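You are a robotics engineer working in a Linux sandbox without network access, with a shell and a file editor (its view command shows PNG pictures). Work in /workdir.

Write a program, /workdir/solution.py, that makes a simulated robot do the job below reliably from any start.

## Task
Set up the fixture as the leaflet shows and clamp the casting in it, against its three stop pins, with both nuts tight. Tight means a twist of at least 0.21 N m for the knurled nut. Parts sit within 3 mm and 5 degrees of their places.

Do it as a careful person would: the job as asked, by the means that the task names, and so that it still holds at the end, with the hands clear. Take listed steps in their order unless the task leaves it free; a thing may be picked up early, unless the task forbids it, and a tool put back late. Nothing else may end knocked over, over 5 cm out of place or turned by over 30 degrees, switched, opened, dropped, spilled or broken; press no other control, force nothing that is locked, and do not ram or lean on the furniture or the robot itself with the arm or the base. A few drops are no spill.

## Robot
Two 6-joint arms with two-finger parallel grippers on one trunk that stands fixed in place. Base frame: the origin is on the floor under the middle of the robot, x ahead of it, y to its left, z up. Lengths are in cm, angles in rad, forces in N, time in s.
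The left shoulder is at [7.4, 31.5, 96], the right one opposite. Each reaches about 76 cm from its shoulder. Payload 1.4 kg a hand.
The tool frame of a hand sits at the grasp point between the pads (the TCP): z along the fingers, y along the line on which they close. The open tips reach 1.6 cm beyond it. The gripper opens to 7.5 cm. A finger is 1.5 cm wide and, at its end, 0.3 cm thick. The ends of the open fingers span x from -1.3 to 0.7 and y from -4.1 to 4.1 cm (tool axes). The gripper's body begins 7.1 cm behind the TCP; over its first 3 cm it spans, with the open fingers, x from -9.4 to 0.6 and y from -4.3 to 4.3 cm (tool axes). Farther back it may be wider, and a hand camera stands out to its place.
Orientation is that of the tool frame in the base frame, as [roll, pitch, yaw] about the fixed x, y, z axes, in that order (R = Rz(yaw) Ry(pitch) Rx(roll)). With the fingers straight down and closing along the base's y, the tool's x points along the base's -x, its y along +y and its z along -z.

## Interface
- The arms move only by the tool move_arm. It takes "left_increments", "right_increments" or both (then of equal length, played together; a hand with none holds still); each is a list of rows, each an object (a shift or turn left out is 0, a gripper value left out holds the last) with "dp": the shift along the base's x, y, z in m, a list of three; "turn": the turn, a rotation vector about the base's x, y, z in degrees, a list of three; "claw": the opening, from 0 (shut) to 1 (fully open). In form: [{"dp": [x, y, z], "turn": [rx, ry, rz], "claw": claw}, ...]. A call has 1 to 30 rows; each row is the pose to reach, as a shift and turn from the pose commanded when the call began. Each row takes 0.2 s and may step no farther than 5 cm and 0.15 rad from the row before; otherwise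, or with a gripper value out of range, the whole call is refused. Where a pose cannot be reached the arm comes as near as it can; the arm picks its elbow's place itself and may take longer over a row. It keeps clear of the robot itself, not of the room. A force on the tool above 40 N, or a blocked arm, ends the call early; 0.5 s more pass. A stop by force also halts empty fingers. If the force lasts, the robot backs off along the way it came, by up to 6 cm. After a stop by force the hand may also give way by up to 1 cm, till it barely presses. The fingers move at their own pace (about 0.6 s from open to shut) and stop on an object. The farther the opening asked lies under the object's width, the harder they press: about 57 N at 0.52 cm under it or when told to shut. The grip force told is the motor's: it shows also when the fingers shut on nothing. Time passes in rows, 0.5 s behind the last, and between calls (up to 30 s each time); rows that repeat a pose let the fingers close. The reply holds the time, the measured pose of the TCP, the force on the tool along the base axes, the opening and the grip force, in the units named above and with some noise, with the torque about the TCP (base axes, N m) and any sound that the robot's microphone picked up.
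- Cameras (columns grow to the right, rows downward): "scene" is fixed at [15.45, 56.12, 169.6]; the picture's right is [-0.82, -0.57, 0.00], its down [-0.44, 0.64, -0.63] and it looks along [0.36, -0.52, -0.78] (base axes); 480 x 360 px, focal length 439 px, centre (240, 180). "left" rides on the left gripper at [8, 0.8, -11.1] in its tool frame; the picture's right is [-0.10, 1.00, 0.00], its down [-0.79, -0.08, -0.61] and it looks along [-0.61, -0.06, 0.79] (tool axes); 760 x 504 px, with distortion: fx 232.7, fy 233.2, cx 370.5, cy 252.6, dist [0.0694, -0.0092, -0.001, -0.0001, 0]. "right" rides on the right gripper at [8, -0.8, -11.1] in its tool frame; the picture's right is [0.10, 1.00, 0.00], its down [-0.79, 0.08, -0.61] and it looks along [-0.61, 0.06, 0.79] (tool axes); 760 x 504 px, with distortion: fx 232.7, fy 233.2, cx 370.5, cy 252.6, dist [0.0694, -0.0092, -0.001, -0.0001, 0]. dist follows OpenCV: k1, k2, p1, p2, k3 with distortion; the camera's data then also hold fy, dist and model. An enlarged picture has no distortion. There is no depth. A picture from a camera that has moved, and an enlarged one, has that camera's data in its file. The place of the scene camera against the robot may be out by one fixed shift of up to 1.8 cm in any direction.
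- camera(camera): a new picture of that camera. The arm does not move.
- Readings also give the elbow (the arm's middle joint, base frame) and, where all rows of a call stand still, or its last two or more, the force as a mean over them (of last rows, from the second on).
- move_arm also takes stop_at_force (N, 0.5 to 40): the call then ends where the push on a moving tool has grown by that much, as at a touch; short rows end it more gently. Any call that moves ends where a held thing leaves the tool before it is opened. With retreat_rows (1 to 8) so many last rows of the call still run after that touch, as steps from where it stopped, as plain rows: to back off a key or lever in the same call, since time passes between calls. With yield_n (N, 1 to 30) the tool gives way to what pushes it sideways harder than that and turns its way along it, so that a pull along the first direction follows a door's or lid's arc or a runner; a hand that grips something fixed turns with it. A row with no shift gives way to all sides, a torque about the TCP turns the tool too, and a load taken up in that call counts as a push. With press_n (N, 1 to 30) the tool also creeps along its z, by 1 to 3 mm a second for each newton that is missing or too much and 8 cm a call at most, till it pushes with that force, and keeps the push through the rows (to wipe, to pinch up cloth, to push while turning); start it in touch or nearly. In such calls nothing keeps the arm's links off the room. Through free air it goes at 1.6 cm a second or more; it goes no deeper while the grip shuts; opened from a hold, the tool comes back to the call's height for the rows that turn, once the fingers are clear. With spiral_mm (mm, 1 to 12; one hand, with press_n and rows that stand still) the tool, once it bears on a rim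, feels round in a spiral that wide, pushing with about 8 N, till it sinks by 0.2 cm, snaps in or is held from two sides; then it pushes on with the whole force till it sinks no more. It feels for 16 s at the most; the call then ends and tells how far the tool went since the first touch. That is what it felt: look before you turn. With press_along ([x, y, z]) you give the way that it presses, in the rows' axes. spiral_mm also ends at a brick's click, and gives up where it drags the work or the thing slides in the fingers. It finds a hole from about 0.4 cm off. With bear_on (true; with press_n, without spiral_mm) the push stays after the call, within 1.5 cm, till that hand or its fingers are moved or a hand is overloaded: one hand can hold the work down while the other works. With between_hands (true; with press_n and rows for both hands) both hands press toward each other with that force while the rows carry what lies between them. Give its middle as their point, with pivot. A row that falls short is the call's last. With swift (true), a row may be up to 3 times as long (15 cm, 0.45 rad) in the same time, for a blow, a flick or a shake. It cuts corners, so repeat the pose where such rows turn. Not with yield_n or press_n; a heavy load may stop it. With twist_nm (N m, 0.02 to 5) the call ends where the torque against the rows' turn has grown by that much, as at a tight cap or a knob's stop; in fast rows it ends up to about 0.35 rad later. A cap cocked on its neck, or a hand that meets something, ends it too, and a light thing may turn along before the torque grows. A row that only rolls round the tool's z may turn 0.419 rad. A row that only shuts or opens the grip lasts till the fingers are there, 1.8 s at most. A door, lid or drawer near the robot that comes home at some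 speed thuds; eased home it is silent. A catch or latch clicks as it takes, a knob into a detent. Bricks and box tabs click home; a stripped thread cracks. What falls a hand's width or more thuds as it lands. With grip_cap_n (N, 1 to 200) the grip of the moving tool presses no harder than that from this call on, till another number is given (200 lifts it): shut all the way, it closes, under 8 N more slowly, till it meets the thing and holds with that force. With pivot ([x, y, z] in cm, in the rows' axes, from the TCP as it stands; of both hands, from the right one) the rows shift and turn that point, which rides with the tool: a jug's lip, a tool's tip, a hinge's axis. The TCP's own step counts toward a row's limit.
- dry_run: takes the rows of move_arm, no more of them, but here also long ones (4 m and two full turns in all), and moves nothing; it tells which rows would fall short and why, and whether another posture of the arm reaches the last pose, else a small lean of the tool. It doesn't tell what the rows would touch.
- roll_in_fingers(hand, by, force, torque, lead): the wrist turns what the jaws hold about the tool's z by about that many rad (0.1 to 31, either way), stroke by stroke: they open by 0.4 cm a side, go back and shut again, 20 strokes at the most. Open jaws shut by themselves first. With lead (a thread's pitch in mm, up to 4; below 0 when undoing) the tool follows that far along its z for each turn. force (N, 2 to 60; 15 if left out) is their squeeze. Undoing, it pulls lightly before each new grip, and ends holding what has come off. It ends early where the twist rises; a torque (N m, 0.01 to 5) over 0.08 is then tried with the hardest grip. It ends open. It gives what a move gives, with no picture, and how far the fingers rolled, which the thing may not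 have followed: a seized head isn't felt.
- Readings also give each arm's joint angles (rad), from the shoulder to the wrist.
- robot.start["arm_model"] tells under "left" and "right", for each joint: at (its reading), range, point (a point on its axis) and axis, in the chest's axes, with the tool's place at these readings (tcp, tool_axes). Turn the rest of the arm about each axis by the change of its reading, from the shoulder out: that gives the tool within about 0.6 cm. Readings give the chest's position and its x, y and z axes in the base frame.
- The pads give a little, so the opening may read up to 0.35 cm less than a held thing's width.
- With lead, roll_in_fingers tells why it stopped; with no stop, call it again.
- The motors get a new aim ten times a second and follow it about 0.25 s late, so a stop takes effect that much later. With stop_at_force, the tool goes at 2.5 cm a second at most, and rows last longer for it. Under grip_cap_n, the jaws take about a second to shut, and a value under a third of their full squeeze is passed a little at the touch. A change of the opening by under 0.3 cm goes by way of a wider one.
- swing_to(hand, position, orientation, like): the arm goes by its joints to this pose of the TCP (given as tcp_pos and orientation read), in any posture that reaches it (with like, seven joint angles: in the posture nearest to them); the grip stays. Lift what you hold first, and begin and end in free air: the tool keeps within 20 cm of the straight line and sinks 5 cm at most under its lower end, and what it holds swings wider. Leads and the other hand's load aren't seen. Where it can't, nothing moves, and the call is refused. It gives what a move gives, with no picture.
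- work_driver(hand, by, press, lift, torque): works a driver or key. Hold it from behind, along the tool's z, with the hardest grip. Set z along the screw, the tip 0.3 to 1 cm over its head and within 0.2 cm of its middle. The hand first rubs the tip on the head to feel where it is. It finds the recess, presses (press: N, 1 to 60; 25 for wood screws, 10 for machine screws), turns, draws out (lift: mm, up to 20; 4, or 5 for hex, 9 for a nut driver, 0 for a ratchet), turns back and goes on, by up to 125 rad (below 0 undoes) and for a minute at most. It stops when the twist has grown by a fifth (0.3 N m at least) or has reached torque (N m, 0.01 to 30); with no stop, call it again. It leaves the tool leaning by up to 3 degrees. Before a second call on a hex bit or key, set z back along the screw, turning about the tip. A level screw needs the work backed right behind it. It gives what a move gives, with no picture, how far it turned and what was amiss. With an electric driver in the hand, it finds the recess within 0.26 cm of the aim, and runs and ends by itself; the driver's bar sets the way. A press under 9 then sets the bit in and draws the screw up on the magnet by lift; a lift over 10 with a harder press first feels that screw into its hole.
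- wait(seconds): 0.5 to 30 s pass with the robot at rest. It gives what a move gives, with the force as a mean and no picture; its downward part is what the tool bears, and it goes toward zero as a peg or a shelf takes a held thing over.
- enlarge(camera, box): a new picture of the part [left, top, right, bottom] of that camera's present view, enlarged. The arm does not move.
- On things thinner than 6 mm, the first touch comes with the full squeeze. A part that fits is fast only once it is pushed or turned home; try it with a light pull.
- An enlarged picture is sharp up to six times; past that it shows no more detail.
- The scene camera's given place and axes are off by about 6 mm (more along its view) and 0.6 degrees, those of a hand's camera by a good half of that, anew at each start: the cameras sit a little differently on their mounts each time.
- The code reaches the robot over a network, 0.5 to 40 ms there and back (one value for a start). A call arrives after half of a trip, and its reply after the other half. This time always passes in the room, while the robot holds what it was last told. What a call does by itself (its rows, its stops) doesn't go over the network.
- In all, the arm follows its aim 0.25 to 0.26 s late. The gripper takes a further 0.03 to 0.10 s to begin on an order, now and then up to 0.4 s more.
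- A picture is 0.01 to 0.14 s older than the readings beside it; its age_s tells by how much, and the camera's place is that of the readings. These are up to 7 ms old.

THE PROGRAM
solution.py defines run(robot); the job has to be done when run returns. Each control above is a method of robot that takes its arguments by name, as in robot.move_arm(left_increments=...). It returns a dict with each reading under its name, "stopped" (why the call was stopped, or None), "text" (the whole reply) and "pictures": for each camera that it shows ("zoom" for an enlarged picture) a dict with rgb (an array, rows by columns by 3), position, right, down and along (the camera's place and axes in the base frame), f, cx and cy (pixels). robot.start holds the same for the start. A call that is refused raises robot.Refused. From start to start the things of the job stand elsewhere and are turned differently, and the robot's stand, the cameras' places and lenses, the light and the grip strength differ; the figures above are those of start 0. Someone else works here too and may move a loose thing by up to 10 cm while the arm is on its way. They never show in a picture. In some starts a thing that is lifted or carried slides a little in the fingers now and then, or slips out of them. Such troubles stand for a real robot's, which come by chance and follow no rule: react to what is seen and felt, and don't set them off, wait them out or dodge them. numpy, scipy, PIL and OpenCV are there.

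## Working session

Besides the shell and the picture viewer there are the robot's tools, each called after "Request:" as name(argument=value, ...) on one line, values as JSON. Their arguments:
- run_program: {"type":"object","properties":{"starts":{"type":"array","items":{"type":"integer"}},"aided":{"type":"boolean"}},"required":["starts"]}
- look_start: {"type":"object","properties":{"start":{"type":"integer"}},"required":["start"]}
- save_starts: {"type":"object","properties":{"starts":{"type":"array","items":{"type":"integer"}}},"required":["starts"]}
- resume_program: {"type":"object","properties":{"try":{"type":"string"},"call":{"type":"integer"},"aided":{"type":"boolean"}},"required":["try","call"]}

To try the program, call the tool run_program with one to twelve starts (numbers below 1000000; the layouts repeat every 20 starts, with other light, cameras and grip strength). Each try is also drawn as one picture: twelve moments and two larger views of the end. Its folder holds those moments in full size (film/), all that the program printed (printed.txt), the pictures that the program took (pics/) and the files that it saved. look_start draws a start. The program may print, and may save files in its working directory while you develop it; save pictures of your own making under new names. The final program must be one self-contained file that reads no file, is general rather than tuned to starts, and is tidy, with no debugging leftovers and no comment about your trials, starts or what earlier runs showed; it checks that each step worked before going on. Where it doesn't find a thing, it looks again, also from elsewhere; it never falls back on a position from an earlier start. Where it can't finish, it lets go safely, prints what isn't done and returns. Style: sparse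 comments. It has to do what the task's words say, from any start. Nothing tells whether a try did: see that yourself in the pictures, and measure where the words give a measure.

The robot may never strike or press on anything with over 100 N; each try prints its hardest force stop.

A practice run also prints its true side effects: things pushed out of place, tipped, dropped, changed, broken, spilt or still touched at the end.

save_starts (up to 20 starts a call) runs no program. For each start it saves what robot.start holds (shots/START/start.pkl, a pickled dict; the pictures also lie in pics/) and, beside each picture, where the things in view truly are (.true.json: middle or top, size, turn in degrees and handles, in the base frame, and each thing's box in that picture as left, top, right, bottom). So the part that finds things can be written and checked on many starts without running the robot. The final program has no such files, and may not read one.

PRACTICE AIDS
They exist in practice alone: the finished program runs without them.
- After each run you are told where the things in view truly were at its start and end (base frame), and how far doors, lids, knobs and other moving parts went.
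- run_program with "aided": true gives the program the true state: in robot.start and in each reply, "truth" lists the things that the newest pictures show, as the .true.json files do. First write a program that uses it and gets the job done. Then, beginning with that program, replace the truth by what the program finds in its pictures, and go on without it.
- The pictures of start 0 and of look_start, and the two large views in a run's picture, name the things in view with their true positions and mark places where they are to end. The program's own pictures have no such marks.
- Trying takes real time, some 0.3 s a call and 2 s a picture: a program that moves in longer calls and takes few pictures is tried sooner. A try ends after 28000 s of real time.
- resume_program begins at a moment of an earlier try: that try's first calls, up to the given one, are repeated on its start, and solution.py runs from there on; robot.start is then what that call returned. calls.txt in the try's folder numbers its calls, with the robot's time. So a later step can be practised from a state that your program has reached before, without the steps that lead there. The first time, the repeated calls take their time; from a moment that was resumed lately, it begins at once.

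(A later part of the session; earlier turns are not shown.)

```bash
cd /workdir; wc -l src/*; cat src/i_job*
```

```text
   101 src/a_base.py
   182 src/b_shapes.py
   234 src/c_vision.py
   232 src/d_parts.py
   347 src/e_arm.py
   251 src/f_sight.py
   215 src/g_hands.py
   399 src/h_strays.py
   222 src/i_job.py
  2183 total
# ---------------------------------------------------------------- the job

CASTING_SEAT = Pose(BOSS + vec(0.115, -0.125, PAD.high))
HANDOVER = vec(-8, -18, BENCH)
STRAP_HEIGHT = 2.97
WASHER_HEIGHT = STRAP_HEIGHT + STRAP.high
NUT_HEIGHT = WASHER_HEIGHT + WASHER.high
NUT_CLEAR = NUT.width + 1.6
PITCH = 0.125
TIGHTENING, PROOF = 0.55, 0.35  # N m
SEATED = np.r_[0.3, 0.3, 0.26, np.radians([3.5, 3.5, 3.5])]
BUTTED = np.r_[0.17, 0.17, 0.26, np.radians([2, 2, 1.5])]


class Job(Retriever):
    def __init__(self, robot):
        super().__init__(robot)
        self.faults = Trouble, robot.Refused, ValueError, cv2.error

    def prepare(self, arm):
        self.park(arm.other)
        self.find_plate(arm)
        self.survey(arm)
        if arm is self.left:
            self.park(arm)
            self.find_scene_camera()

    def set_part(self, kind, seat, entry):
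        stance = self.fetch(self.left, kind, seat)
        self.enter(self.left, seat, stance, entry)
        self.release(self.left, seat, stance, SEATED)

    def set_casting(self):
        """Lowers the casting clear of the pins, then slides it against them."""
        arm, clear = self.right, CASTING_SEAT.moved(vec(-0.65, 0.7, 0))
        stance = self.fetch(arm, CASTING, clear)
        self.bring(arm, clear, stance, 7.0)
        grip = arm.in_hand(Z * CASTING.grip)
        for lift in (3.3, 0.6):
            arm.go(self.carrying(arm, clear.moved(lift * Z), stance), 0.7)
            self.watch(arm, 9, search=True)
            arm.settle(self.carrying(arm, clear.moved(lift * Z), stance), grip, 2 * ROUGH)
        arm.go(self.carrying(arm, clear, stance), 0.4, touching=True)
        arm.load = 0.0
        for number, push in enumerate((4, 8, 10, 12)):
            force = vec(push, -push, -1, 0, 0, -5 - 2.5 * push)
            arm.go(self.carrying(arm, CASTING_SEAT, stance), 0.3, push=(grip, force))
            self.watch(arm, 9)
            if number and (np.abs(CASTING_SEAT.to(arm.held.pose)) < 0.7 * BUTTED).all():
                break
        self.release(arm, CASTING_SEAT, stance, BUTTED)

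    def set_strap(self, x, y):
        """The right hand lays the strap on the bench, where the left one can take it the right way round."""
        flip = 0 if x > 0 else 180
        seat, stage = Pose((x, y, STRAP_HEIGHT), yawed(flip)), Pose(HANDOVER, yawed(115 if flip else -50))
        for _ in range(5):
            strap = self.next_of(self.right, STRAP)
            first, last = self.plan(self.left, strap, seat, flip)
            if strap.pose.lean > 12 or first.merit < 0:
                stance = self.fetch(self.right, STRAP, stage)
                self.loose.insert(0, self.put_down(self.right, stage.p, self.carrying(self.right, stage, stance).R))
            elif self.pick(self.left, strap, first):
                self.enter(self.left, seat, last, STUD_RIM - STRAP_HEIGHT)
                self.release(self.left, seat, last, SEATED)
                return
            else:
                self.review(self.left, strap)
        raise Trouble('no strap can be handed over')

    def plan_strokes(self, arm, nut, stud):
        """The tilt at which the hand swings widest about a stud, and the headings at the swing's ends."""
        low, high = (stud + Z * (height + NUT.grip) for height in (NUT_HEIGHT, STUD_TOP))
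        obstacles, facing, plans = self.obstacles(stud, nut), arm.facing(stud), []
        for tilt in range(11, 45, 3):
            ends = []
            for way in (1, -1):
                angles, end = arm.easy_posture(high), facing
                for heading in facing + way * np.arange(10, 71, 5):
                    angles, miss = arm.solve(pinching(high, heading, tilt), angles)
                    hand = arm.hand(pinching(low, heading, tilt), NUT_CLEAR)
                    if miss > 0.05 or hand.distance(obstacles).min() < 0.5:
                        break
                    end = heading
                ends.append(end)
            plans.append((ends[0] - ends[1] - 0.1 * tilt, tilt, *ends))
        return max(plans)[1:]

    def turn_nut(self, arm, nut, degrees, step, **options):
        """Turns the hand clockwise about the nut, following the thread. Gives how far it went."""
        start = arm.pose
        arm.follow([start.turned_about(nut.pose.p, -np.radians(angle) * Z).moved(-angle / 360 * PITCH * Z)
                    for angle in np.linspace(0, degrees, 2 + int(degrees / step))[1:]], touching=True, **options)
        turned = np.degrees(arm.pose.to(start)[5])
        nut.pose = nut.pose.moved(-min(turned / 360 * PITCH, nut.pose.p[2] - NUT_HEIGHT) * Z)
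        return turned

    def start_nut(self, arm, stud):
        """Stands a nut on the first thread of a stud."""
        seat = Pose(stud + THREAD_START * Z)
        self.enter(arm, seat, self.fetch(arm, NUT, seat), STUD_RIM - THREAD_START)
        nut, arm.held = arm.held, None
        nut.pose = seat
        self.placed.append(nut)
        return nut

    def swing_back(self, arm, nut, heading, tilt):
        """Opens the fingers and swings them round the nut to a heading."""
        now = bearing(-arm.pose.R[:, 0])
        arm.follow([pinching(nut.pose(NUT.grip * Z), angle, tilt)
                    for angle in np.linspace(now, heading, 2 + int(abs(heading - now) / 8))],
                   opening=NUT_CLEAR, grip_cap_n=200)

    def grip_nut(self, arm, nut, heading, tilt):
        self.swing_back(arm, nut, heading, tilt)
        arm.settle(pinching(nut.pose(NUT.grip * Z), heading, tilt), PINCH, 2 * ROUGH)
        if arm.grip(0) < NUT.width - 0.9:
            self.placed.remove(nut)
            raise Lost('the knurled nut is not on its stud')

    def measure_nut(self, arm, nut, tilt):
        """Finds how high the nut stands over its washer. If it is not seen, it has to be felt."""
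        facing = arm.facing(nut.pose.p)
        for turn in (-20, 5, 25):
            self.swing_back(arm, nut, facing + turn, tilt)
            seen = self.inspect(arm, nut, (0, -0.3, 0.3))
            if seen:
                nut.pose = Pose((*nut.pose.p[:2], seen.p[2]))
                break
        else:
            self.grip_nut(arm, nut, facing, tilt)
        return nut.pose.p[2] - NUT_HEIGHT

    def run_down(self, arm, nut, tilt, first, last):
        """Spins the nut down in a light grip, in which it slips once it is home."""
        travel, before, stops = (first - last) / 360 * PITCH, np.inf, 0
        for _ in range(12):
            gap = self.measure_nut(arm, nut, tilt)
            if gap < 0.05 or before - 0.03 < gap < 0.15:
                return
            before = gap
            for _ in range(min(int(gap / travel) + 1, 5)):
                self.swing_back(arm, nut, first, tilt)
                self.turn_nut(arm, nut, first - last, 8, opening=0, grip_cap_n=14, twist_nm=0.3, push=(PINCH, -Z))
                stops = stops + 1 if arm.reading['stopped'] else 0
                if stops > 1:
                    return
        raise Trouble('the knurled nut does not run down its stud')

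    def tighten(self, arm, nut, tilt):
        """Turns the nut in a hard grip till it resists, and then tries whether it holds."""
        heading, twist = arm.facing(nut.pose.p) + 25, TIGHTENING
        for _ in range(16):
            self.grip_nut(arm, nut, heading, tilt)
            turned = self.turn_nut(arm, nut, 45, 1.7, twist_nm=twist)
            if turned < 5 and twist == PROOF:
                return
            twist = PROOF if arm.reading['stopped'] and twist == TIGHTENING else TIGHTENING
        raise Trouble('the knurled nut does not get tight')

    def set_nut(self, x, y):
        arm, stud = self.left, vec(x, y, 0)
        nut = next((thing for thing in self.placed if thing.kind is NUT and thing.pose.p[0] == x), None)
        if nut:
            arm.travel(pinching(nut.pose(4 * Z), arm.facing(stud), 40), CARRY, NUT_CLEAR)
        else:
            nut = self.start_nut(arm, stud)
        tilt, first, last = self.plan_strokes(arm, nut, stud)
        self.run_down(arm, nut, tilt, first, last)
        self.tighten(arm, nut, tilt)
        if self.measure_nut(arm, nut, tilt) > 0.25:
            raise Trouble('the knurled nut is tight above its washer')
        arm.grip(NUT_CLEAR)
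        arm.go(arm.pose.moved(3 * Z), 0.8)

    def steps(self):
        """The leaflet's steps in their order: what each does, and its arguments."""
        steps = [(f'finding the parts on the {arm.side}', self.prepare, arm) for arm in (self.right, self.left)]
        for kind in (PAD, PIN, POST):
            steps += [(f'{kind.name} {number}', self.set_part, kind, Pose((x, y, 0)), SPIGOT)
                      for number, (x, y) in enumerate(HOLES[kind.name], 1)]
        steps.append(('casting', self.set_casting))
        studs = list(zip(('far', 'near'), STUDS))
        steps += [(f'{side} strap', self.set_strap, *stud) for side, stud in studs]
        steps += [(f'{side} washer', self.set_part, WASHER, Pose((*stud, WASHER_HEIGHT)), STUD_RIM - WASHER_HEIGHT)
                  for side, stud in studs]
        return steps + [(f'{side} knurled nut', self.set_nut, *stud) for side, stud in studs]

    def withdraw(self):
        for _ in range(3):
            try:
                self.free_hands()
                return
            except self.faults as trouble:
                print(f'While freeing the hands: {trouble}.')

    def persist(self, name, step, *arguments):
        """Tries a step till it has worked. A slip counts for less than other trouble."""
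        patience, self.memory = 6, None
        while patience > 0:
            try:
                if self.scene_pose and not self.memory:
                    self.memorise()
                step(*arguments)
                return True
            except self.faults as trouble:
                print(f'{name}: {trouble}.')
                patience -= 1 if isinstance(trouble, Lost) else 2
                self.withdraw()
        return False


def run(robot):
    job = Job(robot)
    steps = job.steps()
    while steps and job.persist(*steps[0]):
        steps.pop(0)
    job.withdraw()
    if steps:
        print('Not done: ' + ', '.join(step[0] for step in steps) + '.')
    else:
        print('The casting is clamped against its stop pins, and both nuts are tight.')
```

```bash
cd /workdir; cat src/h_strays.py; cat dev/h.py; ls shots/0
```

```text
# ---------------------------------------------------------------- parts that have gone astray

AREAS = [(-6, 26), (12, 26), (-3, 0), (2, 45)]
STAGE = vec(-9.0, -6.0, 0)  # a free spot of the plate that both hands reach
SHELVES = [(-8, 26, BENCH), (-8, 22, BENCH), (-8, 30, BENCH), (-8, 34, BENCH), (-8, 18, BENCH), (-8, 38, BENCH),
           (-10.5, 24, BENCH), (-10.5, 36, BENCH), (-7, 8.5, 0)]
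TILTS = range(55, -36, -15)
ELBOW_ROOM = 54.0


class Grasp:
    """A way to take a thing: the tool's pose and opening, the hold, and how the thing will sit in the hand."""

    def __init__(self, merit, room, tool, opening, hold, in_hand):
        self.merit, self.room = merit, room
        self.tool, self.opening, self.hold, self.in_hand = tool, opening, hold, in_hand


class Finder(Handler):
    """Finds parts that were dropped or moved."""

    def __init__(self, robot):
        super().__init__(robot)
        self.misses, self.memory = [], None

    def missed(self, point, axes=None):
        """How often taking something near a point has failed, with about these axes of the tool if they are given."""
        return sum(norm(spot - point) < 2.5 and (axes is None or norm(rotvec(tried @ axes.T)) < 0.4)
                   for spot, tried in self.misses)

    def ground(self, points, kind):
        """The height at which a part of a kind comes to lie at points."""
        heights = np.full(points.shape[:-1], BENCH)
        for body in self.blocks + self.bodies():
            slab, (x, y, _) = body.solids[0], np.moveaxis(body.pose.inverse()(points), -1, 0)
            if isinstance(slab, Prism) and body.pose.lean < 10:
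                over = slab.region.distance(x, y) < 0
                heights[over] = np.maximum(heights[over], body.pose.p[2] + slab.high)
            elif body in self.studs and kind is NUT:
                heights[np.hypot(x, y) < 1.2] = THREAD_START
        return heights

    def floors(self, kind, spot, half):
        """A spot at each height at which a part may lie round it."""
        heights = self.ground(spot + grid(*[np.arange(-half, half, 0.5)] * 2), kind)
        return [vec(*spot[:2], height) for height in np.unique(heights.round(1))]

    def strain(self, thing):
        """How unlikely a pose is, for sinking into what lies under it or floating above it."""
        if thing.kind.name in HOLES and thing.pose.lean < 10 and abs(thing.pose.p[2]) < 0.5:
            return 0.0 if np.linalg.norm(self.holes - thing.pose.p, axis=1).min() < 0.8 else 0.25
        skin = thing.pose(thing.kind.skin)
        gap = min(body.distance(skin).min() for body in self.blocks + self.placed + self.studs + [BENCH_TOP])
        return max(0.6 * (-gap - 0.35), 0.12 * (gap - 0.4), 0)

    def weighed(self, found):
        return [(merit - self.strain(thing) - 0.05 * self.missed(thing.middle), thing) for merit, thing in found]

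    def sightings(self, arm, view, kind, spot, half, step, tips, apart):
        """What looks like a part of a kind round a spot, on any of the faces that it may lie on."""
        known = [thing for thing in self.loose + self.placed if thing.kind is kind or thing.kind.round] + self.bolts
        found = []
        for floor in self.floors(kind, spot, half):
            poses = kind.ways_to_lie(floor, tips)
            found += self.candidates(arm, view, kind, poses, half, step, 0.6, apart, known=known)
        return self.weighed(found)

    def propped(self, arm, view, kind, spot, half):
        """What looks like a long part that has come to rest on other things round a spot."""
        field, found, size = edge_field(view.tone, 1.0), [], kind.size
        for floor in self.floors(kind, spot, half) if kind.slants else ():
            poses = [kind.lying(floor, axes) for axes in kind.slants]
            for pose in likely_poses(view, kind.solids, poses, half, size / 42)[:5]:
                thing = Thing(kind, pose)
                thing.pose = fit_body(view, thing, thing.middle, size / 10 * np.eye(3), 0.15 * np.eye(3),
                                      self.screens(arm), size / 19).pose
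                fit = self.fit_thing(arm, view, thing, 0.6, 0.6, 0.06)
                thing.pose = fit.pose
                if not any(thing.overlaps(other, view) for other in self.loose + self.placed if other.kind is kind):
                    facing = unit(view.pose.p - thing.middle) @ thing.pose.R[:, 2]
                    found.append(((fit.support + likeness(view, field, thing)) * min(1, 0.5 + 2.5 * facing), thing))
        return self.weighed(found)

    def close_view(self, arm, spot, turn, half_width):
        """A spot from close by, with the hand turned from the way it faces. With no turn, from the scene camera."""
        if turn is None:
            self.park(arm)
            return self.scene.view(self.scene_pose, spot, half_width)
        back = max(half_width - 13, 0) * yawed(arm.facing(spot) + turn) @ vec(-1, 0, 0.4)
        point = np.clip(spot + 8 * Z + back, (-20, -44, 9), (10, 44, 20))
        tools = [pinching(point, arm.facing(point) + turn, tilt) for tilt in (10, 20, 30, 40)]
        arm.travel(next((tool for tool in tools if arm.solve(tool, arm.easy_posture(point))[1] < 0.1), tools[-1]),
                   CARRY, OPENING)
        self.locate_from_afar(arm)
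        return arm.look(spot, half_width)

    def examine(self, home, kind, spot):
        """Looks at a spot from one side after another, and notes the part that lies there if there is one."""
        arm = home if home.sign * spot[1] > -12 else home.other
        self.park(arm.other)
        tips = kind.tumbles + ((72, 108, 130) if kind.name in HOLES else ())
        half, found = max(3.4, 0.55 * kind.size), []
        for turn, enough, hopeless in ((0, 1.3, -1), (None, 1.25, 0.75), (35, 1.15, 0.85), (-35, 1.05, 1.05)):
            if turn is None and kind is CASTING:
                continue
            view = self.close_view(arm, spot, turn, kind.frame + half + 2.6)
            found += self.sightings(arm, view, kind, spot, half, 0.14, tips, 0.3)
            if turn is not None:
                found += self.propped(arm, view, kind, spot, half)
            merit, thing = max(found, key=lambda entry: entry[0], default=(0, None))
            if merit > enough:
                self.loose.insert(0, thing)
            if not hopeless < merit <= enough:
                return merit > enough

    def overview(self):
        """Views of the whole bench by all three cameras, with the arms drawn back."""
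        for arm in (self.left, self.right):
            self.park(arm)
        return [self.scene.view(self.scene_pose, vec(2, 0, BENCH), 60),
                *(arm.look(vec(-3, 20 * arm.sign, BENCH), 40) for arm in (self.left, self.right))]

    def memorise(self):
        self.memory = self.overview(), {thing: thing.pose for thing in self.loose}

    def novelties(self, kind):
        """The spots where the bench has changed since it was memorised, the clearest first."""
        for arm in (self.left, self.right):
            self.park(arm)
            self.locate_from_afar(arm)
        views, poses = self.memory
        gone = [Thing(thing.kind, pose) for thing, pose in poses.items() if thing not in self.loose]
        points = grid(np.arange(-18, 22, 0.25), np.arange(-56, 56, 0.25))
        points[..., 2] = self.ground(points, kind) + 0.6
        total = 0
        for before, after, arm in zip(views, self.overview(), (None, self.left, self.right)):
            change, pixels = differences(before, after), after.project(points)
            blanks = [(thing.pose(thing.kind.head), 3) for thing in gone]
            blanks += [(arm.pose(solid.points), 24) for solid in arm.hand().solids[:6]] if arm else []
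            for corners, border in blanks:
                outline = cv2.convexHull(np.int32(after.project(corners).round()))
                cv2.polylines(cv2.fillConvexPoly(change, outline, 0), [outline], True, 0, border)
            total += sample(change, pixels) * after.shows(pixels)
        total = cv2.GaussianBlur(total, (0, 0), 3) * np.interp(points[..., 0], (13, 22), (1, 0.5))
        peaks = (total == cv2.dilate(total, np.ones((29, 29)))) & (total > 0.1)
        spots = list(points[peaks][np.argsort(-total[peaks])])
        return spots[:1] + [thing.middle for thing in gone] + spots[1:5]

    def likely_spots(self, home, kind):
        """Where a missing part may lie: first where something has changed, then wherever it seems to show."""
        yield from self.novelties(kind)
        for arm, number in [(home, 0), (home, 1), (home.other, 0), (home, 2), (home, 3), (home.other, 1)]:
            self.park(arm.other)
            self.take_viewpoint(arm, VIEWPOINTS[number])
            self.locate_from_afar(arm)
            found = []
            for x, y in AREAS:
                spot = vec(x, y * arm.sign, -1)
                view = arm.look(spot, 19)
                found += self.sightings(arm, view, kind, spot, 14, 0.19, kind.tumbles, 1.0)
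            yield from (thing.middle for thing in distinct(found, view, 0.9)[:3])

    def hunt(self, home, kind):
        tried = []
        for spot in self.likely_spots(home, kind):
            if all(norm(spot - other) > 2.5 for other in tried):
                tried.append(spot)
                if self.examine(home, kind, spot):
                    return True
        return False


class Retriever(Finder):
    """Takes up parts however they lie, and stands them up within reach."""

    def __init__(self, robot):
        super().__init__(robot)
        self.given_up, self.moves_made = set(), []

    def room(self, arm, tool, openings, obstacles):
        """How far the hand stays from other things at a pose, with any of these openings."""
        room = 0.6
        for hand in (arm.hand(tool, opening) for opening in openings):
            corners = tool(np.vstack([solid.points for solid in hand.solids]))
            leeway = 0.45 - 0.05 * np.linalg.norm(corners - tool(PINCH), axis=1).clip(None, 12)
            ground = min((block.distance(corners) + leeway).min() for block in self.blocks + [BENCH_TOP])
            room = min(room, hand.distance(obstacles).min(), ground + 0.15, ELBOW_ROOM - np.abs(corners[:, 1]).max())
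        return room

    def ease(self, arm, tool, posture, opening, obstacles):
        """How well the hand can take a pose: the room that it has, less what it misses the pose by."""
        miss = arm.solve(tool, posture)[1]
        return (self.room(arm, tool, [opening], obstacles) if miss < 0.3 else 0) - 5 * miss

    def holding(self, thing, hold, heading, tilt):
        """The tool's pose that has the fingertips well down beside a thing. A strap on edge is held higher up."""
        centre, depth = thing.pose(hold.point), 0.05 if thing.kind is STRAP and hold.lengthwise else 0.7
        tool = pinching(centre, heading, tilt)
        lowest = tool([(x, 0, FINGER[0][0]) for x in FINGER[0][1:3]])[:, 2].min()
        return tool.moved((max(thing.heights.min() + 0.2, centre[2] - depth) - lowest) * Z)

    def grasp(self, arm, thing, hold, tool, obstacles):
        """Rates taking a thing by a hold with the tool at a pose."""
        kind, in_hand = thing.kind, tool.inverse() * thing.pose
        skin, turn = in_hand(kind.skin), kind.straightening(in_hand.R, hold.lengthwise)
        in_hand = in_hand.turned_about(in_hand(hold.point), turn)
        options = []
        for spare in (2, 1):
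            opening = min(hold.width + spare, OPENING)
            room = min(self.room(arm, tool, (hold.width, opening), obstacles),
                       0.2 + arm.hand(Pose(), opening).distance(skin).min())
            options.append((room + 0.1 * (spare - 2), opening))
        room, opening = max(options)
        lever = max(1, kind.size / 3) if hold.lengthwise else 1
        merit = room - lever * norm(turn) - 0.1 * (hold is not kind.holds[0])
        if hold.width < kind.width and not hold.lengthwise:
            merit -= 0.15 + 2 * (arm.hand(Pose(), hold.width + 0.3).distance(in_hand(kind.head)).min() < 0.15)
        return Grasp(merit, room, tool, opening, hold, in_hand)

    def reaching(self, arm, thing, heading, tilt, posture):
        """The tilt at which the arm reaches a thing, raised by a little if that helps."""
        for tilt in range(tilt, tilt + 15, 4):
            miss = arm.solve(self.holding(thing, thing.kind.holds[0], heading, tilt), posture)[1]
            if not 0.2 < miss < 4 or tilt < 0:
                break
        return tilt if miss < 0.2 else None

    def grasps(self, arm, thing):
        """The best grasps of a thing as it lies, two for each way that it can sit in the hand."""
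        kind, middle, options = thing.kind, thing.middle, []
        posture, obstacles = arm.easy_posture(middle), self.obstacles(vec(*middle[:2], BENCH), thing)
        lie = bearing(thing.pose.R[:, 2 if kind.round else 0])
        for heading, tilt in itertools.product(lie + np.arange(0, 360, 15), TILTS):
            axes = attitude(heading, tilt)
            holds = [hold for hold in kind.holds
                     if norm(kind.straightening(axes.T @ thing.pose.R, hold.lengthwise)) < 0.55]
            if not holds or abs(wrap(heading - arm.facing(middle))) > 135:
                continue
            tilt = self.reaching(arm, thing, heading, tilt, posture)
            if tilt is None:
                continue
            cost = 0.2 * self.hidden(arm, thing, pinching(middle, heading, tilt)) + 0.15 * self.missed(middle, axes)
            # The fingers' broad side still covers a hold when they stand a little off it.
            aside = yawed(heading)[:, 0] * (0.45 if tilt > 20 else -0.45)
            for shift, hold in itertools.product((0, 1), holds):
                tool = self.holding(thing, hold, heading, tilt).moved(shift * aside)
                grasp = self.grasp(arm, thing, hold, tool, obstacles)
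                grasp.merit -= cost + 0.1 * shift
                options.append(grasp)
                if grasp.room > 0.55:
                    break
        groups = {}
        for grasp in sorted(options, key=lambda grasp: -grasp.merit):
            axes = grasp.in_hand.R[:, 2:] if kind.round else grasp.in_hand.R
            groups.setdefault((grasp.hold, *(5 * axes).round().flat), []).append(grasp)
        return [grasp for group in groups.values() for grasp in group[:2] if grasp.merit > -1][:90]

    def beds(self, arm, kind, spot):
        """For each direction in which a part may lie on a spot, how easily it is stood up from there."""
        posture, obstacles, beds = arm.easy_posture(spot), self.obstacles(spot), {}
        for heading in range(0, 360, 15):
            thing = Thing(kind, kind.lying(spot, yawed(heading) @ rot(Y * np.pi / 2)))
            tool = self.holding(thing, kind.holds[0], heading, TILTS[-1])
            beds[heading] = self.ease(arm, tool, posture, kind.width + 2, obstacles)
        return beds

    def free_spots(self, arm, kind):
        """Where an arm may put a part down, the roomiest spot first."""
< truncated lines 269-292 >
            nearest = round(bearing(axes[:, 2]) / 15) * 15
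            return 1 + np.clip(min(beds[(nearest + side) % 360] for side in (-15, 0, 15)) + beds[nearest % 360], 0, 1.2)
        return 0.0

    def moves(self, arm, kind, grasps, spot):
        """The merits of grasps with the tool's axes for putting a part down on a spot, the best first."""
        beds, moves = self.beds(arm, kind, spot) if kind.round else None, []
        leans = (0, -45, 45) if kind is STRAP else (0,)
        for heading, tilt, lean in itertools.product(range(0, 360, 15), TILTS, leans):
            axes = yawed(heading) @ rot(X * np.radians(lean)) @ attitude(0, tilt)
            swing = abs(wrap(heading - arm.facing(spot)))
            repeats = sum(other is kind and norm(rotvec(tried @ axes.T)) < 0.4 for other, tried in self.moves_made)
            cost = (swing + abs(tilt - 25) + abs(lean)) / 600 + 0.1 * repeats
            for grasp in grasps if swing < 125 else ():
                safety = 2.7 * min(grasp.merit, 0.45) + 0.2 * grasp.merit
                moves.append((self.promise(kind, axes @ grasp.in_hand.R, beds) + safety - cost, grasp, axes))
        return sorted(moves, key=lambda move: -move[0])[:400]

    def best_move(self, arm, thing):
        """The grasp of a thing and the spot and tool's axes for putting it down that gain most."""
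        kind, grasps, best = thing.kind, self.grasps(arm, thing), None
        self.loose.remove(thing)
        for spot in self.free_spots(arm, kind) if grasps else ():
            posture, obstacles = arm.easy_posture(spot), self.obstacles(spot)
            for merit, grasp, axes in self.moves(arm, kind, grasps, spot):
                if best and merit <= best[0]:
                    break
                tool = self.laying(kind, grasp.in_hand, spot, axes)
                if self.ease(arm, tool, posture, grasp.opening, obstacles) > 0.3:
                    best = merit, grasp, spot, axes
        self.loose.insert(0, thing)
        return best and best[1:]

    def put_down(self, arm, spot, axes):
        """Rests the held thing on a spot and lets go of it."""
        kind, opening = arm.held.kind, min(arm.width + 1.6, OPENING)
        arm.travel(self.laying(kind, arm.in_hand, spot + 3 * Z, axes), CARRY)
        self.locate_from_afar(arm)
        self.fit_held(arm, arm.look((arm.pose * arm.in_hand)(kind.holds[0].point), kind.frame + 3.5), search=True)
        arm.go(self.laying(kind, arm.in_hand, spot + 0.6 * Z, axes), 0.6)
        arm.settle(self.laying(kind, arm.in_hand, spot + 0.4 * Z, axes), PINCH, ROUGH * vec(3, 3, 2, 1, 1, 2))
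        arm.go(self.laying(kind, arm.in_hand, spot, axes), 0.3, push=(PINCH, -0.8 * Z))
        return self.let_go(arm, opening)

    def rearrange(self, home, thing):
        """Moves a thing toward standing upright, and within reach of the arm that needs it."""
        for arm in (home, home.other):
            move = self.best_move(arm, thing)
            if move:
                grasp, spot, axes = move
                if self.take(arm, thing, grasp.tool, grasp.opening, grasp.hold, press=1.0):
                    self.moves_made.append((thing.kind, axes))
                    self.examine(home, thing.kind, self.put_down(arm, spot, axes).middle)
                else:
                    self.review(arm, thing)
                return
        self.loose.remove(thing)
        self.misses.append((thing.middle, DOWN))
        raise Trouble(f'the {thing.kind.name} lies where no hand can take it')

    def review(self, arm, thing):
        """Looks afresh at a thing that could not be taken."""
        self.loose.remove(thing)
        self.misses.append((thing.middle, arm.pose.R))
        self.examine(arm, thing.kind, thing.middle)

    def next_of(self, arm, kind):
        """The part of a kind to take next. One that is missing is looked for first, as it may lie in the way."""
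        def spare():
            return next((thing for thing in self.loose if thing.kind is kind), None)

        count = sum(thing.kind is kind for thing in self.loose + self.placed)
        if count < kind.count and not (spare() and (kind, count) in self.given_up) and not self.hunt(arm, kind):
            self.given_up.add((kind, count))
        if not spare():
            raise Trouble(f'no {kind.name} is found')
        return spare()

    def fetch(self, arm, kind, seat):
        """Takes up a part of a kind, from wherever it lies. Gives the stance for its seat."""
        for _ in range(10):
            thing = self.next_of(arm, kind)
            upright = thing.pose.lean < (35 if kind is CASTING else 12) and (kind.round or abs(thing.pose.yaw) < 45)
            handy = upright and self.missed(thing.middle) % 3 < 2
            first, last = self.plan(arm, thing, seat) if handy else (None, None)
            if not handy or first.merit < -0.3:
                self.rearrange(arm, thing)
            elif self.pick(arm, thing, first):
                return last
            else:
                self.review(arm, thing)
        raise Trouble(f'no {kind.name} can be taken')

    def free_hands(self):
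        """Puts down what the fingers still hold, and takes both hands out of the way."""
        for arm in (self.left, self.right):
            if arm.held and arm.width > 0.3:
                spot = self.free_spots(arm, arm.held.kind)[0]
                tilt = np.clip(angle_between(arm.pose.R[:, 2], -Z), 10, 45)
                self.put_down(arm, spot, attitude(arm.facing(spot), tilt))
            arm.held, arm.load = None, 0.0
            if arm.opening == 0:
                arm.grip(min(arm.width + 1.6, OPENING), grip_cap_n=200)
            if arm.pose.p[2] < CARRY:
                arm.go(arm.pose.moved((CARRY - arm.pose.p[2]) * Z), touching=True)
        for arm in (self.left, self.right):
            self.park(arm)
import pickle,time,os,sys,traceback
np.set_printoptions(precision=2,suppress=True,linewidth=250,floatmode="fixed",sign=" ")
D=vec(1,1,1,57.3,57.3,57.3)
class DBG: n=0;log=[];f=None;dir='.';draw=True;truth={};k=0
def dbg(*a):
    if DBG.f is None: DBG.f=open(DBG.dir+'/dbg.txt','w')
    print('%03d'%DBG.n,*[round(float(x),2) if isinstance(x,(float,np.floating)) else x for x in a],file=DBG.f,flush=True)
class Logged:
    def __init__(s,r): s.r=r;s.start=DBG.start=pickle.load(open(RESUME,'rb'))['start'] if RESUME else dict(r.start);s.Refused=getattr(r,'Refused',Exception)
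    def __getattr__(s,name):
        def call(**k):
            r=getattr(s.r,name)(**k);DBG.n+=1
            DBG.log.append((name,k,{a:({c:{x:y for x,y in p.items() if x!='rgb'} for c,p in b.items()} if a=='pictures' else b) for a,b in r.items()}))
            if r.get('truth'): DBG.truth=r['truth']
            if r.get('stopped'): dbg('STOPPED',r['stopped'])
            t=r.get('text','')
            for w in ('reach','sound','heard','clear of','thud','click'):
                if w in t: dbg('TEXT',[l for l in t.split('\n') if w in l][0][:260]);break
            return r
        return call
def _draw(view,pts,tag,col=(255,0,255)):
    if not DBG.draw: return
    if getattr(view,'im',None) is None: view.im=view.rgb.copy();view.n=DBG.n
    for p in view.project(pts):
        if np.abs(p).max()<5000: cv2.circle(view.im,(int(round(p[0]*8)),int(round(p[1]*8))),6,col,-1,cv2.LINE_AA,3)
    cv2.imwrite(DBG.dir+'/o_%03d.jpg'%view.n,view.im[...,::-1],[1,88])
_fe=fit_edges
def fit_edges(view,model,*a,**k):
    f=_fe(view,model,*a,**k);DBG.fit=f;DBG.model=model;return f
def _last(view,col):
    P,_,c,_=DBG.model(DBG.fit.values,None);p=view.pose;view.pose=c;_draw(view,P,'',col);view.pose=p
def hook(cls,name):
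    def deco(g):
        f=getattr(cls,name,None)
        if f: setattr(cls,name,lambda *a,**k:g(f,*a,**k))
    return deco
@hook(Cell,'sight_plate')
def _(f,c,arm,view,*a,**k):
    r=f(c,arm,view,*a,**k);DBG.sup.append('%.2f/%d'%(r.support,r.count));return r
DBG.sup=[]
@hook(Cell,'locate')
def _(f,c,arm,view,*a,**k):
    DBG.sup=[];p=arm.pose;r=f(c,arm,view,*a,**k);dbg(' reg',arm.side[0],r,*DBG.sup,p.to(arm.pose)*D);_last(view,(0,255,0));return r
@hook(Cell,'calibrate')
def _(f,c,arm,view,*a,**k):
    p=arm.mount;r=f(c,arm,view,*a,**k);dbg(' cal',arm.side[0],r,DBG.fit.support,DBG.fit.count,p.to(arm.mount)*D);_last(view,(0,255,255));return r
def _say(x): return '%s %s lean%.0f yaw%.0f'%(x.kind.name,x.pose.p,x.pose.lean,x.pose.yaw)
@hook(Cell,'survey')
def _(f,c,arm):
    t=time.time();f(c,arm);dbg(' survey',time.time()-t,'; '.join(_say(x) for x in c.loose))
    for x in c.loose: _draw(DBG.view,x.pose(x.edges(DBG.view.pose.p,.15)[0]),'')
@hook(Finder,'sightings')
def _(f,c,arm,view,kind,spot,*a):
    t=time.time();r=f(c,arm,view,kind,spot,*a);b=sorted(r,key=lambda e:-e[0])[:4]
    dbg(' sight',spot,time.time()-t,'; '.join('m%.2f %s'%(m,_say(x)) for m,x in b))
    for m,x in b[:1]: _draw(view,x.pose(x.edges(view.pose.p,.15)[0]),'')
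    return r
@hook(Finder,'examine')
def _(f,c,arm,kind,spot):
    r=f(c,arm,kind,spot);dbg('EXAMINE',kind.name,spot,r,_say(c.loose[0]) if r else '');return r
@hook(Finder,'hunt')
def _(f,c,arm,kind):
    dbg('HUNT',kind.name);return f(c,arm,kind)
@hook(Retriever,'best_move')
def _(f,c,arm,thing):
    t=time.time();r=f(c,arm,thing);dbg('MOVE',arm.side,_say(thing),time.time()-t,_move(r));return r
def _att(R): return 'h%.0f t%.0f l%.0f'%(bearing(np.cross(R[:,1],Z)),np.degrees(np.arctan2(R[:,2]@unit(np.cross(R[:,1],Z)),-R[2,2])),np.degrees(np.arcsin(R[2,1])))
def _move(r):
    if not r: return None
    g,spot,axes=r;e=Pose((0,0,0),axes@g.in_hand.R)
    return 'grasp %.2f %s o%.1f at%.1f len%d -> %s %s => lean %.0f dir %.0f yaw %.0f'%(g.merit,_att(g.tool.R),g.opening,g.hold.point[2],g.hold.lengthwise,spot,_att(axes),e.lean,bearing(e.R[:,2]),e.yaw)
_fb=fit_body
def fit_body(view,body,*a,**k):
    f=_fb(view,body,*a,**k);DBG.fits.append((f,DBG.model,f.support));return f
DBG.fits=[]
def _chosen(view,pose,col=(255,0,255)):
    s=' '.join('%.2f%s'%(x[2],'*' if x[0].pose is pose else '') for x in DBG.fits)
    for f,m,_ in DBG.fits:
        if f.pose is pose: DBG.fit,DBG.model=f,m;_last(view,col)
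    return s
@hook(Cell,'find_again')
def _(f,c,arm,thing,*a,**k):
    DBG.fits=[];p=thing.pose;r=f(c,arm,thing,*a,**k);dbg(' again',thing.kind.name,r,_chosen(DBG.view,thing.pose),p.to(thing.pose)*D);return r
@hook(Cell,'fit_held')
def _(f,c,arm,view,*a,**k):
    DBG.fits=[];p=arm.in_hand;r=f(c,arm,view,*a,**k);dbg(' held',r,_chosen(view,arm.held.pose),p.to(arm.in_hand)*D,'at',arm.held.pose(Z*arm.held.kind.low),arm.held.pose.lean,arm.held.pose.yaw);return r
@hook(Handler,'inspect')
def _(f,c,arm,thing,*a,**k):
    DBG.fits=[];r=f(c,arm,thing,*a,**k);dbg('INSPECT',thing.kind.name,_chosen(DBG.view,r),r and thing.pose.to(r)*D);return r
@hook(Handler,'plan')
def _(f,c,arm,thing,seat,*a,**k):
    t=time.time();r=f(c,arm,thing,seat,*a,**k);dbg('PLAN',thing.kind.name,thing.pose.p,seat.p,*['h%.0f t%.0f o%.1f m%.2f'%(s.heading,s.tilt,s.opening,s.merit) for s in r],time.time()-t);return r
@hook(Handler,'lift_of')
def _(f,c,arm,seat):
    r=f(c,arm,seat);dbg('  lift',r,((arm.pose*arm.in_hand)(Z*arm.held.kind.low)-seat.p)[:2]);return r
KINDS={k.name:k for k in (PAD,PIN,POST,WASHER,NUT,STRAP,CASTING)}
def _pack(v):
    if isinstance(v,Thing): return ('T',v.kind.name,v.pose.p,v.pose.R)
    if isinstance(v,Pose): return ('P',v.p,v.R)
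    if isinstance(v,list): return [_pack(x) for x in v]
    return v
def _unpack(v):
    if isinstance(v,tuple) and v[0]=='T': return Thing(KINDS[v[1]],Pose(*v[2:]))
    if isinstance(v,tuple) and v[0]=='P': return Pose(*v[1:])
    if isinstance(v,list): return [_unpack(x) for x in v]
    return v
def checkpoint(c):
    st={'n':DBG.n,'start':DBG.start,'cell':{k:_pack(v) for k,v in vars(c).items() if k not in('robot','left','right','studs','bolts')}}
    for a in (c.left,c.right):
        st[a.side]={k:_pack(v) for k,v in vars(a).items() if k not in('robot','chain','friction','casing','lens')};st[a.side+'f']=vars(a.friction)
        st[a.side]['reading']={k:v for k,v in a.reading.items() if k!='pictures'}
    pickle.dump(st,open(DBG.dir+'/ck_%03d.pkl'%DBG.n,'wb'));dbg('CHECKPOINT')
RESUME=None
def resume(c):
    if not RESUME: return False
    st=pickle.load(open(RESUME,'rb'));DBG.n=st['n']
    for k,v in st['cell'].items(): setattr(c,k,_unpack(v))
    for a in (c.left,c.right):
        for k,v in st[a.side].items(): setattr(a,k,_unpack(v))
        vars(a.friction).update(st[a.side+'f'])
    return True
@hook(Camera,'view')
def _(f,cam,*a,**k):
    DBG.view=f(cam,*a,**k);DBG.view.n0=DBG.n;DBG.poses[DBG.n]=DBG.view;_thin();return DBG.view
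DBG.poses={}
def _thin():
    for n in list(DBG.poses)[-6:-5]:
        DBG.poses[n]=type('P',(),{'pose':DBG.poses[n].pose})
@hook(Cell,'find_scene_camera')
def _(f,c):
    f(c);dbg('SCENE',DBG.fit.support,DBG.fit.count,(c.left.base*c.scene.first_pose).to(c.scene_pose)*D);_last(DBG.view,(0,255,0))
@hook(Finder,'novelties')
def _(f,c,kind):
    t=time.time();r=f(c,kind);dbg('NOVEL',time.time()-t,[v.n0 for v in c.memory[0]],*r);return r
@hook(Arm,'nudge')
def _(f,arm,goal,pt,*a,**k):
    p=arm.pose;r=f(arm,goal,pt,*a,**k);dbg('  nudge',goal(pt)-p(pt),'->',goal(pt)-arm.pose(pt),(arm.pose.to(goal)*D)[3:].round(1));return r
@hook(Arm,'go')
def _(f,arm,goal,*a,**k):
    r=f(arm,goal,*a,**k);dbg('  go',arm.pose.to(goal)*D,'F',arm.read('wrist_force'));return r
@hook(Arm,'grip')
def _(f,arm,o,*a,**k):
    p=arm.pose;r=f(arm,o,*a,**k);dbg('  grip',o,r,arm.read('finger_force'),p.to(arm.pose)*D);return r
_run=run
def run(robot):
    try: _run(Logged(robot))
    finally:
        pickle.dump((({k:v for k,v in DBG.start.items()}),DBG.log),open(DBG.dir+'/log.pkl','wb'))
        pickle.dump({n:(v.pose.p,v.pose.R) for n,v in DBG.poses.items()},open(DBG.dir+'/poses.pkl','wb'))
DBG.views={}
@hook(Arm,'look')
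def _(f,arm,*a,**k):
    v=f(arm,*a,**k)
    if os.environ.get('KEEP'): DBG.views[DBG.n]=(v,arm)
    return v
@hook(Arm,'travel')
def _(f,arm,goal,*a,**k):
    r=f(arm,goal,*a,**k);dbg('  travel',arm.side[0],arm.pose.to(goal)*D,'elb',arm.motors[2],'fr',np.degrees(arm.friction.state[:,0]),np.degrees(arm.friction.state[:,1]));return r
@hook(Job,'turn_nut')
def _(f,c,arm,nut,*a,**k):
    r=f(c,arm,nut,*a,**k);dbg('  turn',k.get('twist_nm'),r,bool(arm.reading['stopped']),nut.pose.p[2],arm.read('wrist_force'),arm.reading['t']);return r
DBG.t0=time.time()
@hook(Job,'persist')
def _(f,c,name,*a):
    dbg('STEP',name,c.left.reading['t'],time.time()-DBG.t0);return f(c,name,*a)
@hook(Job,'withdraw')
def _(f,c):
    dbg('WITHDRAW',sys.exc_info()[1],c.left.reading['t'],time.time()-DBG.t0);return f(c)
@hook(Finder,'propped')
def _(f,c,arm,view,kind,spot,*a):
    t=time.time();r=f(c,arm,view,kind,spot,*a);b=sorted(r,key=lambda e:-e[0])[:3]
    if b: dbg(' propped',spot,time.time()-t,'; '.join('m%.2f %s'%(m,_say(x)) for m,x in b))
    for m,x in b[:1]: _draw(view,x.pose(x.edges(view.pose.p,.15)[0]),'',(0,255,255))
    return r
pics
start.pkl
```

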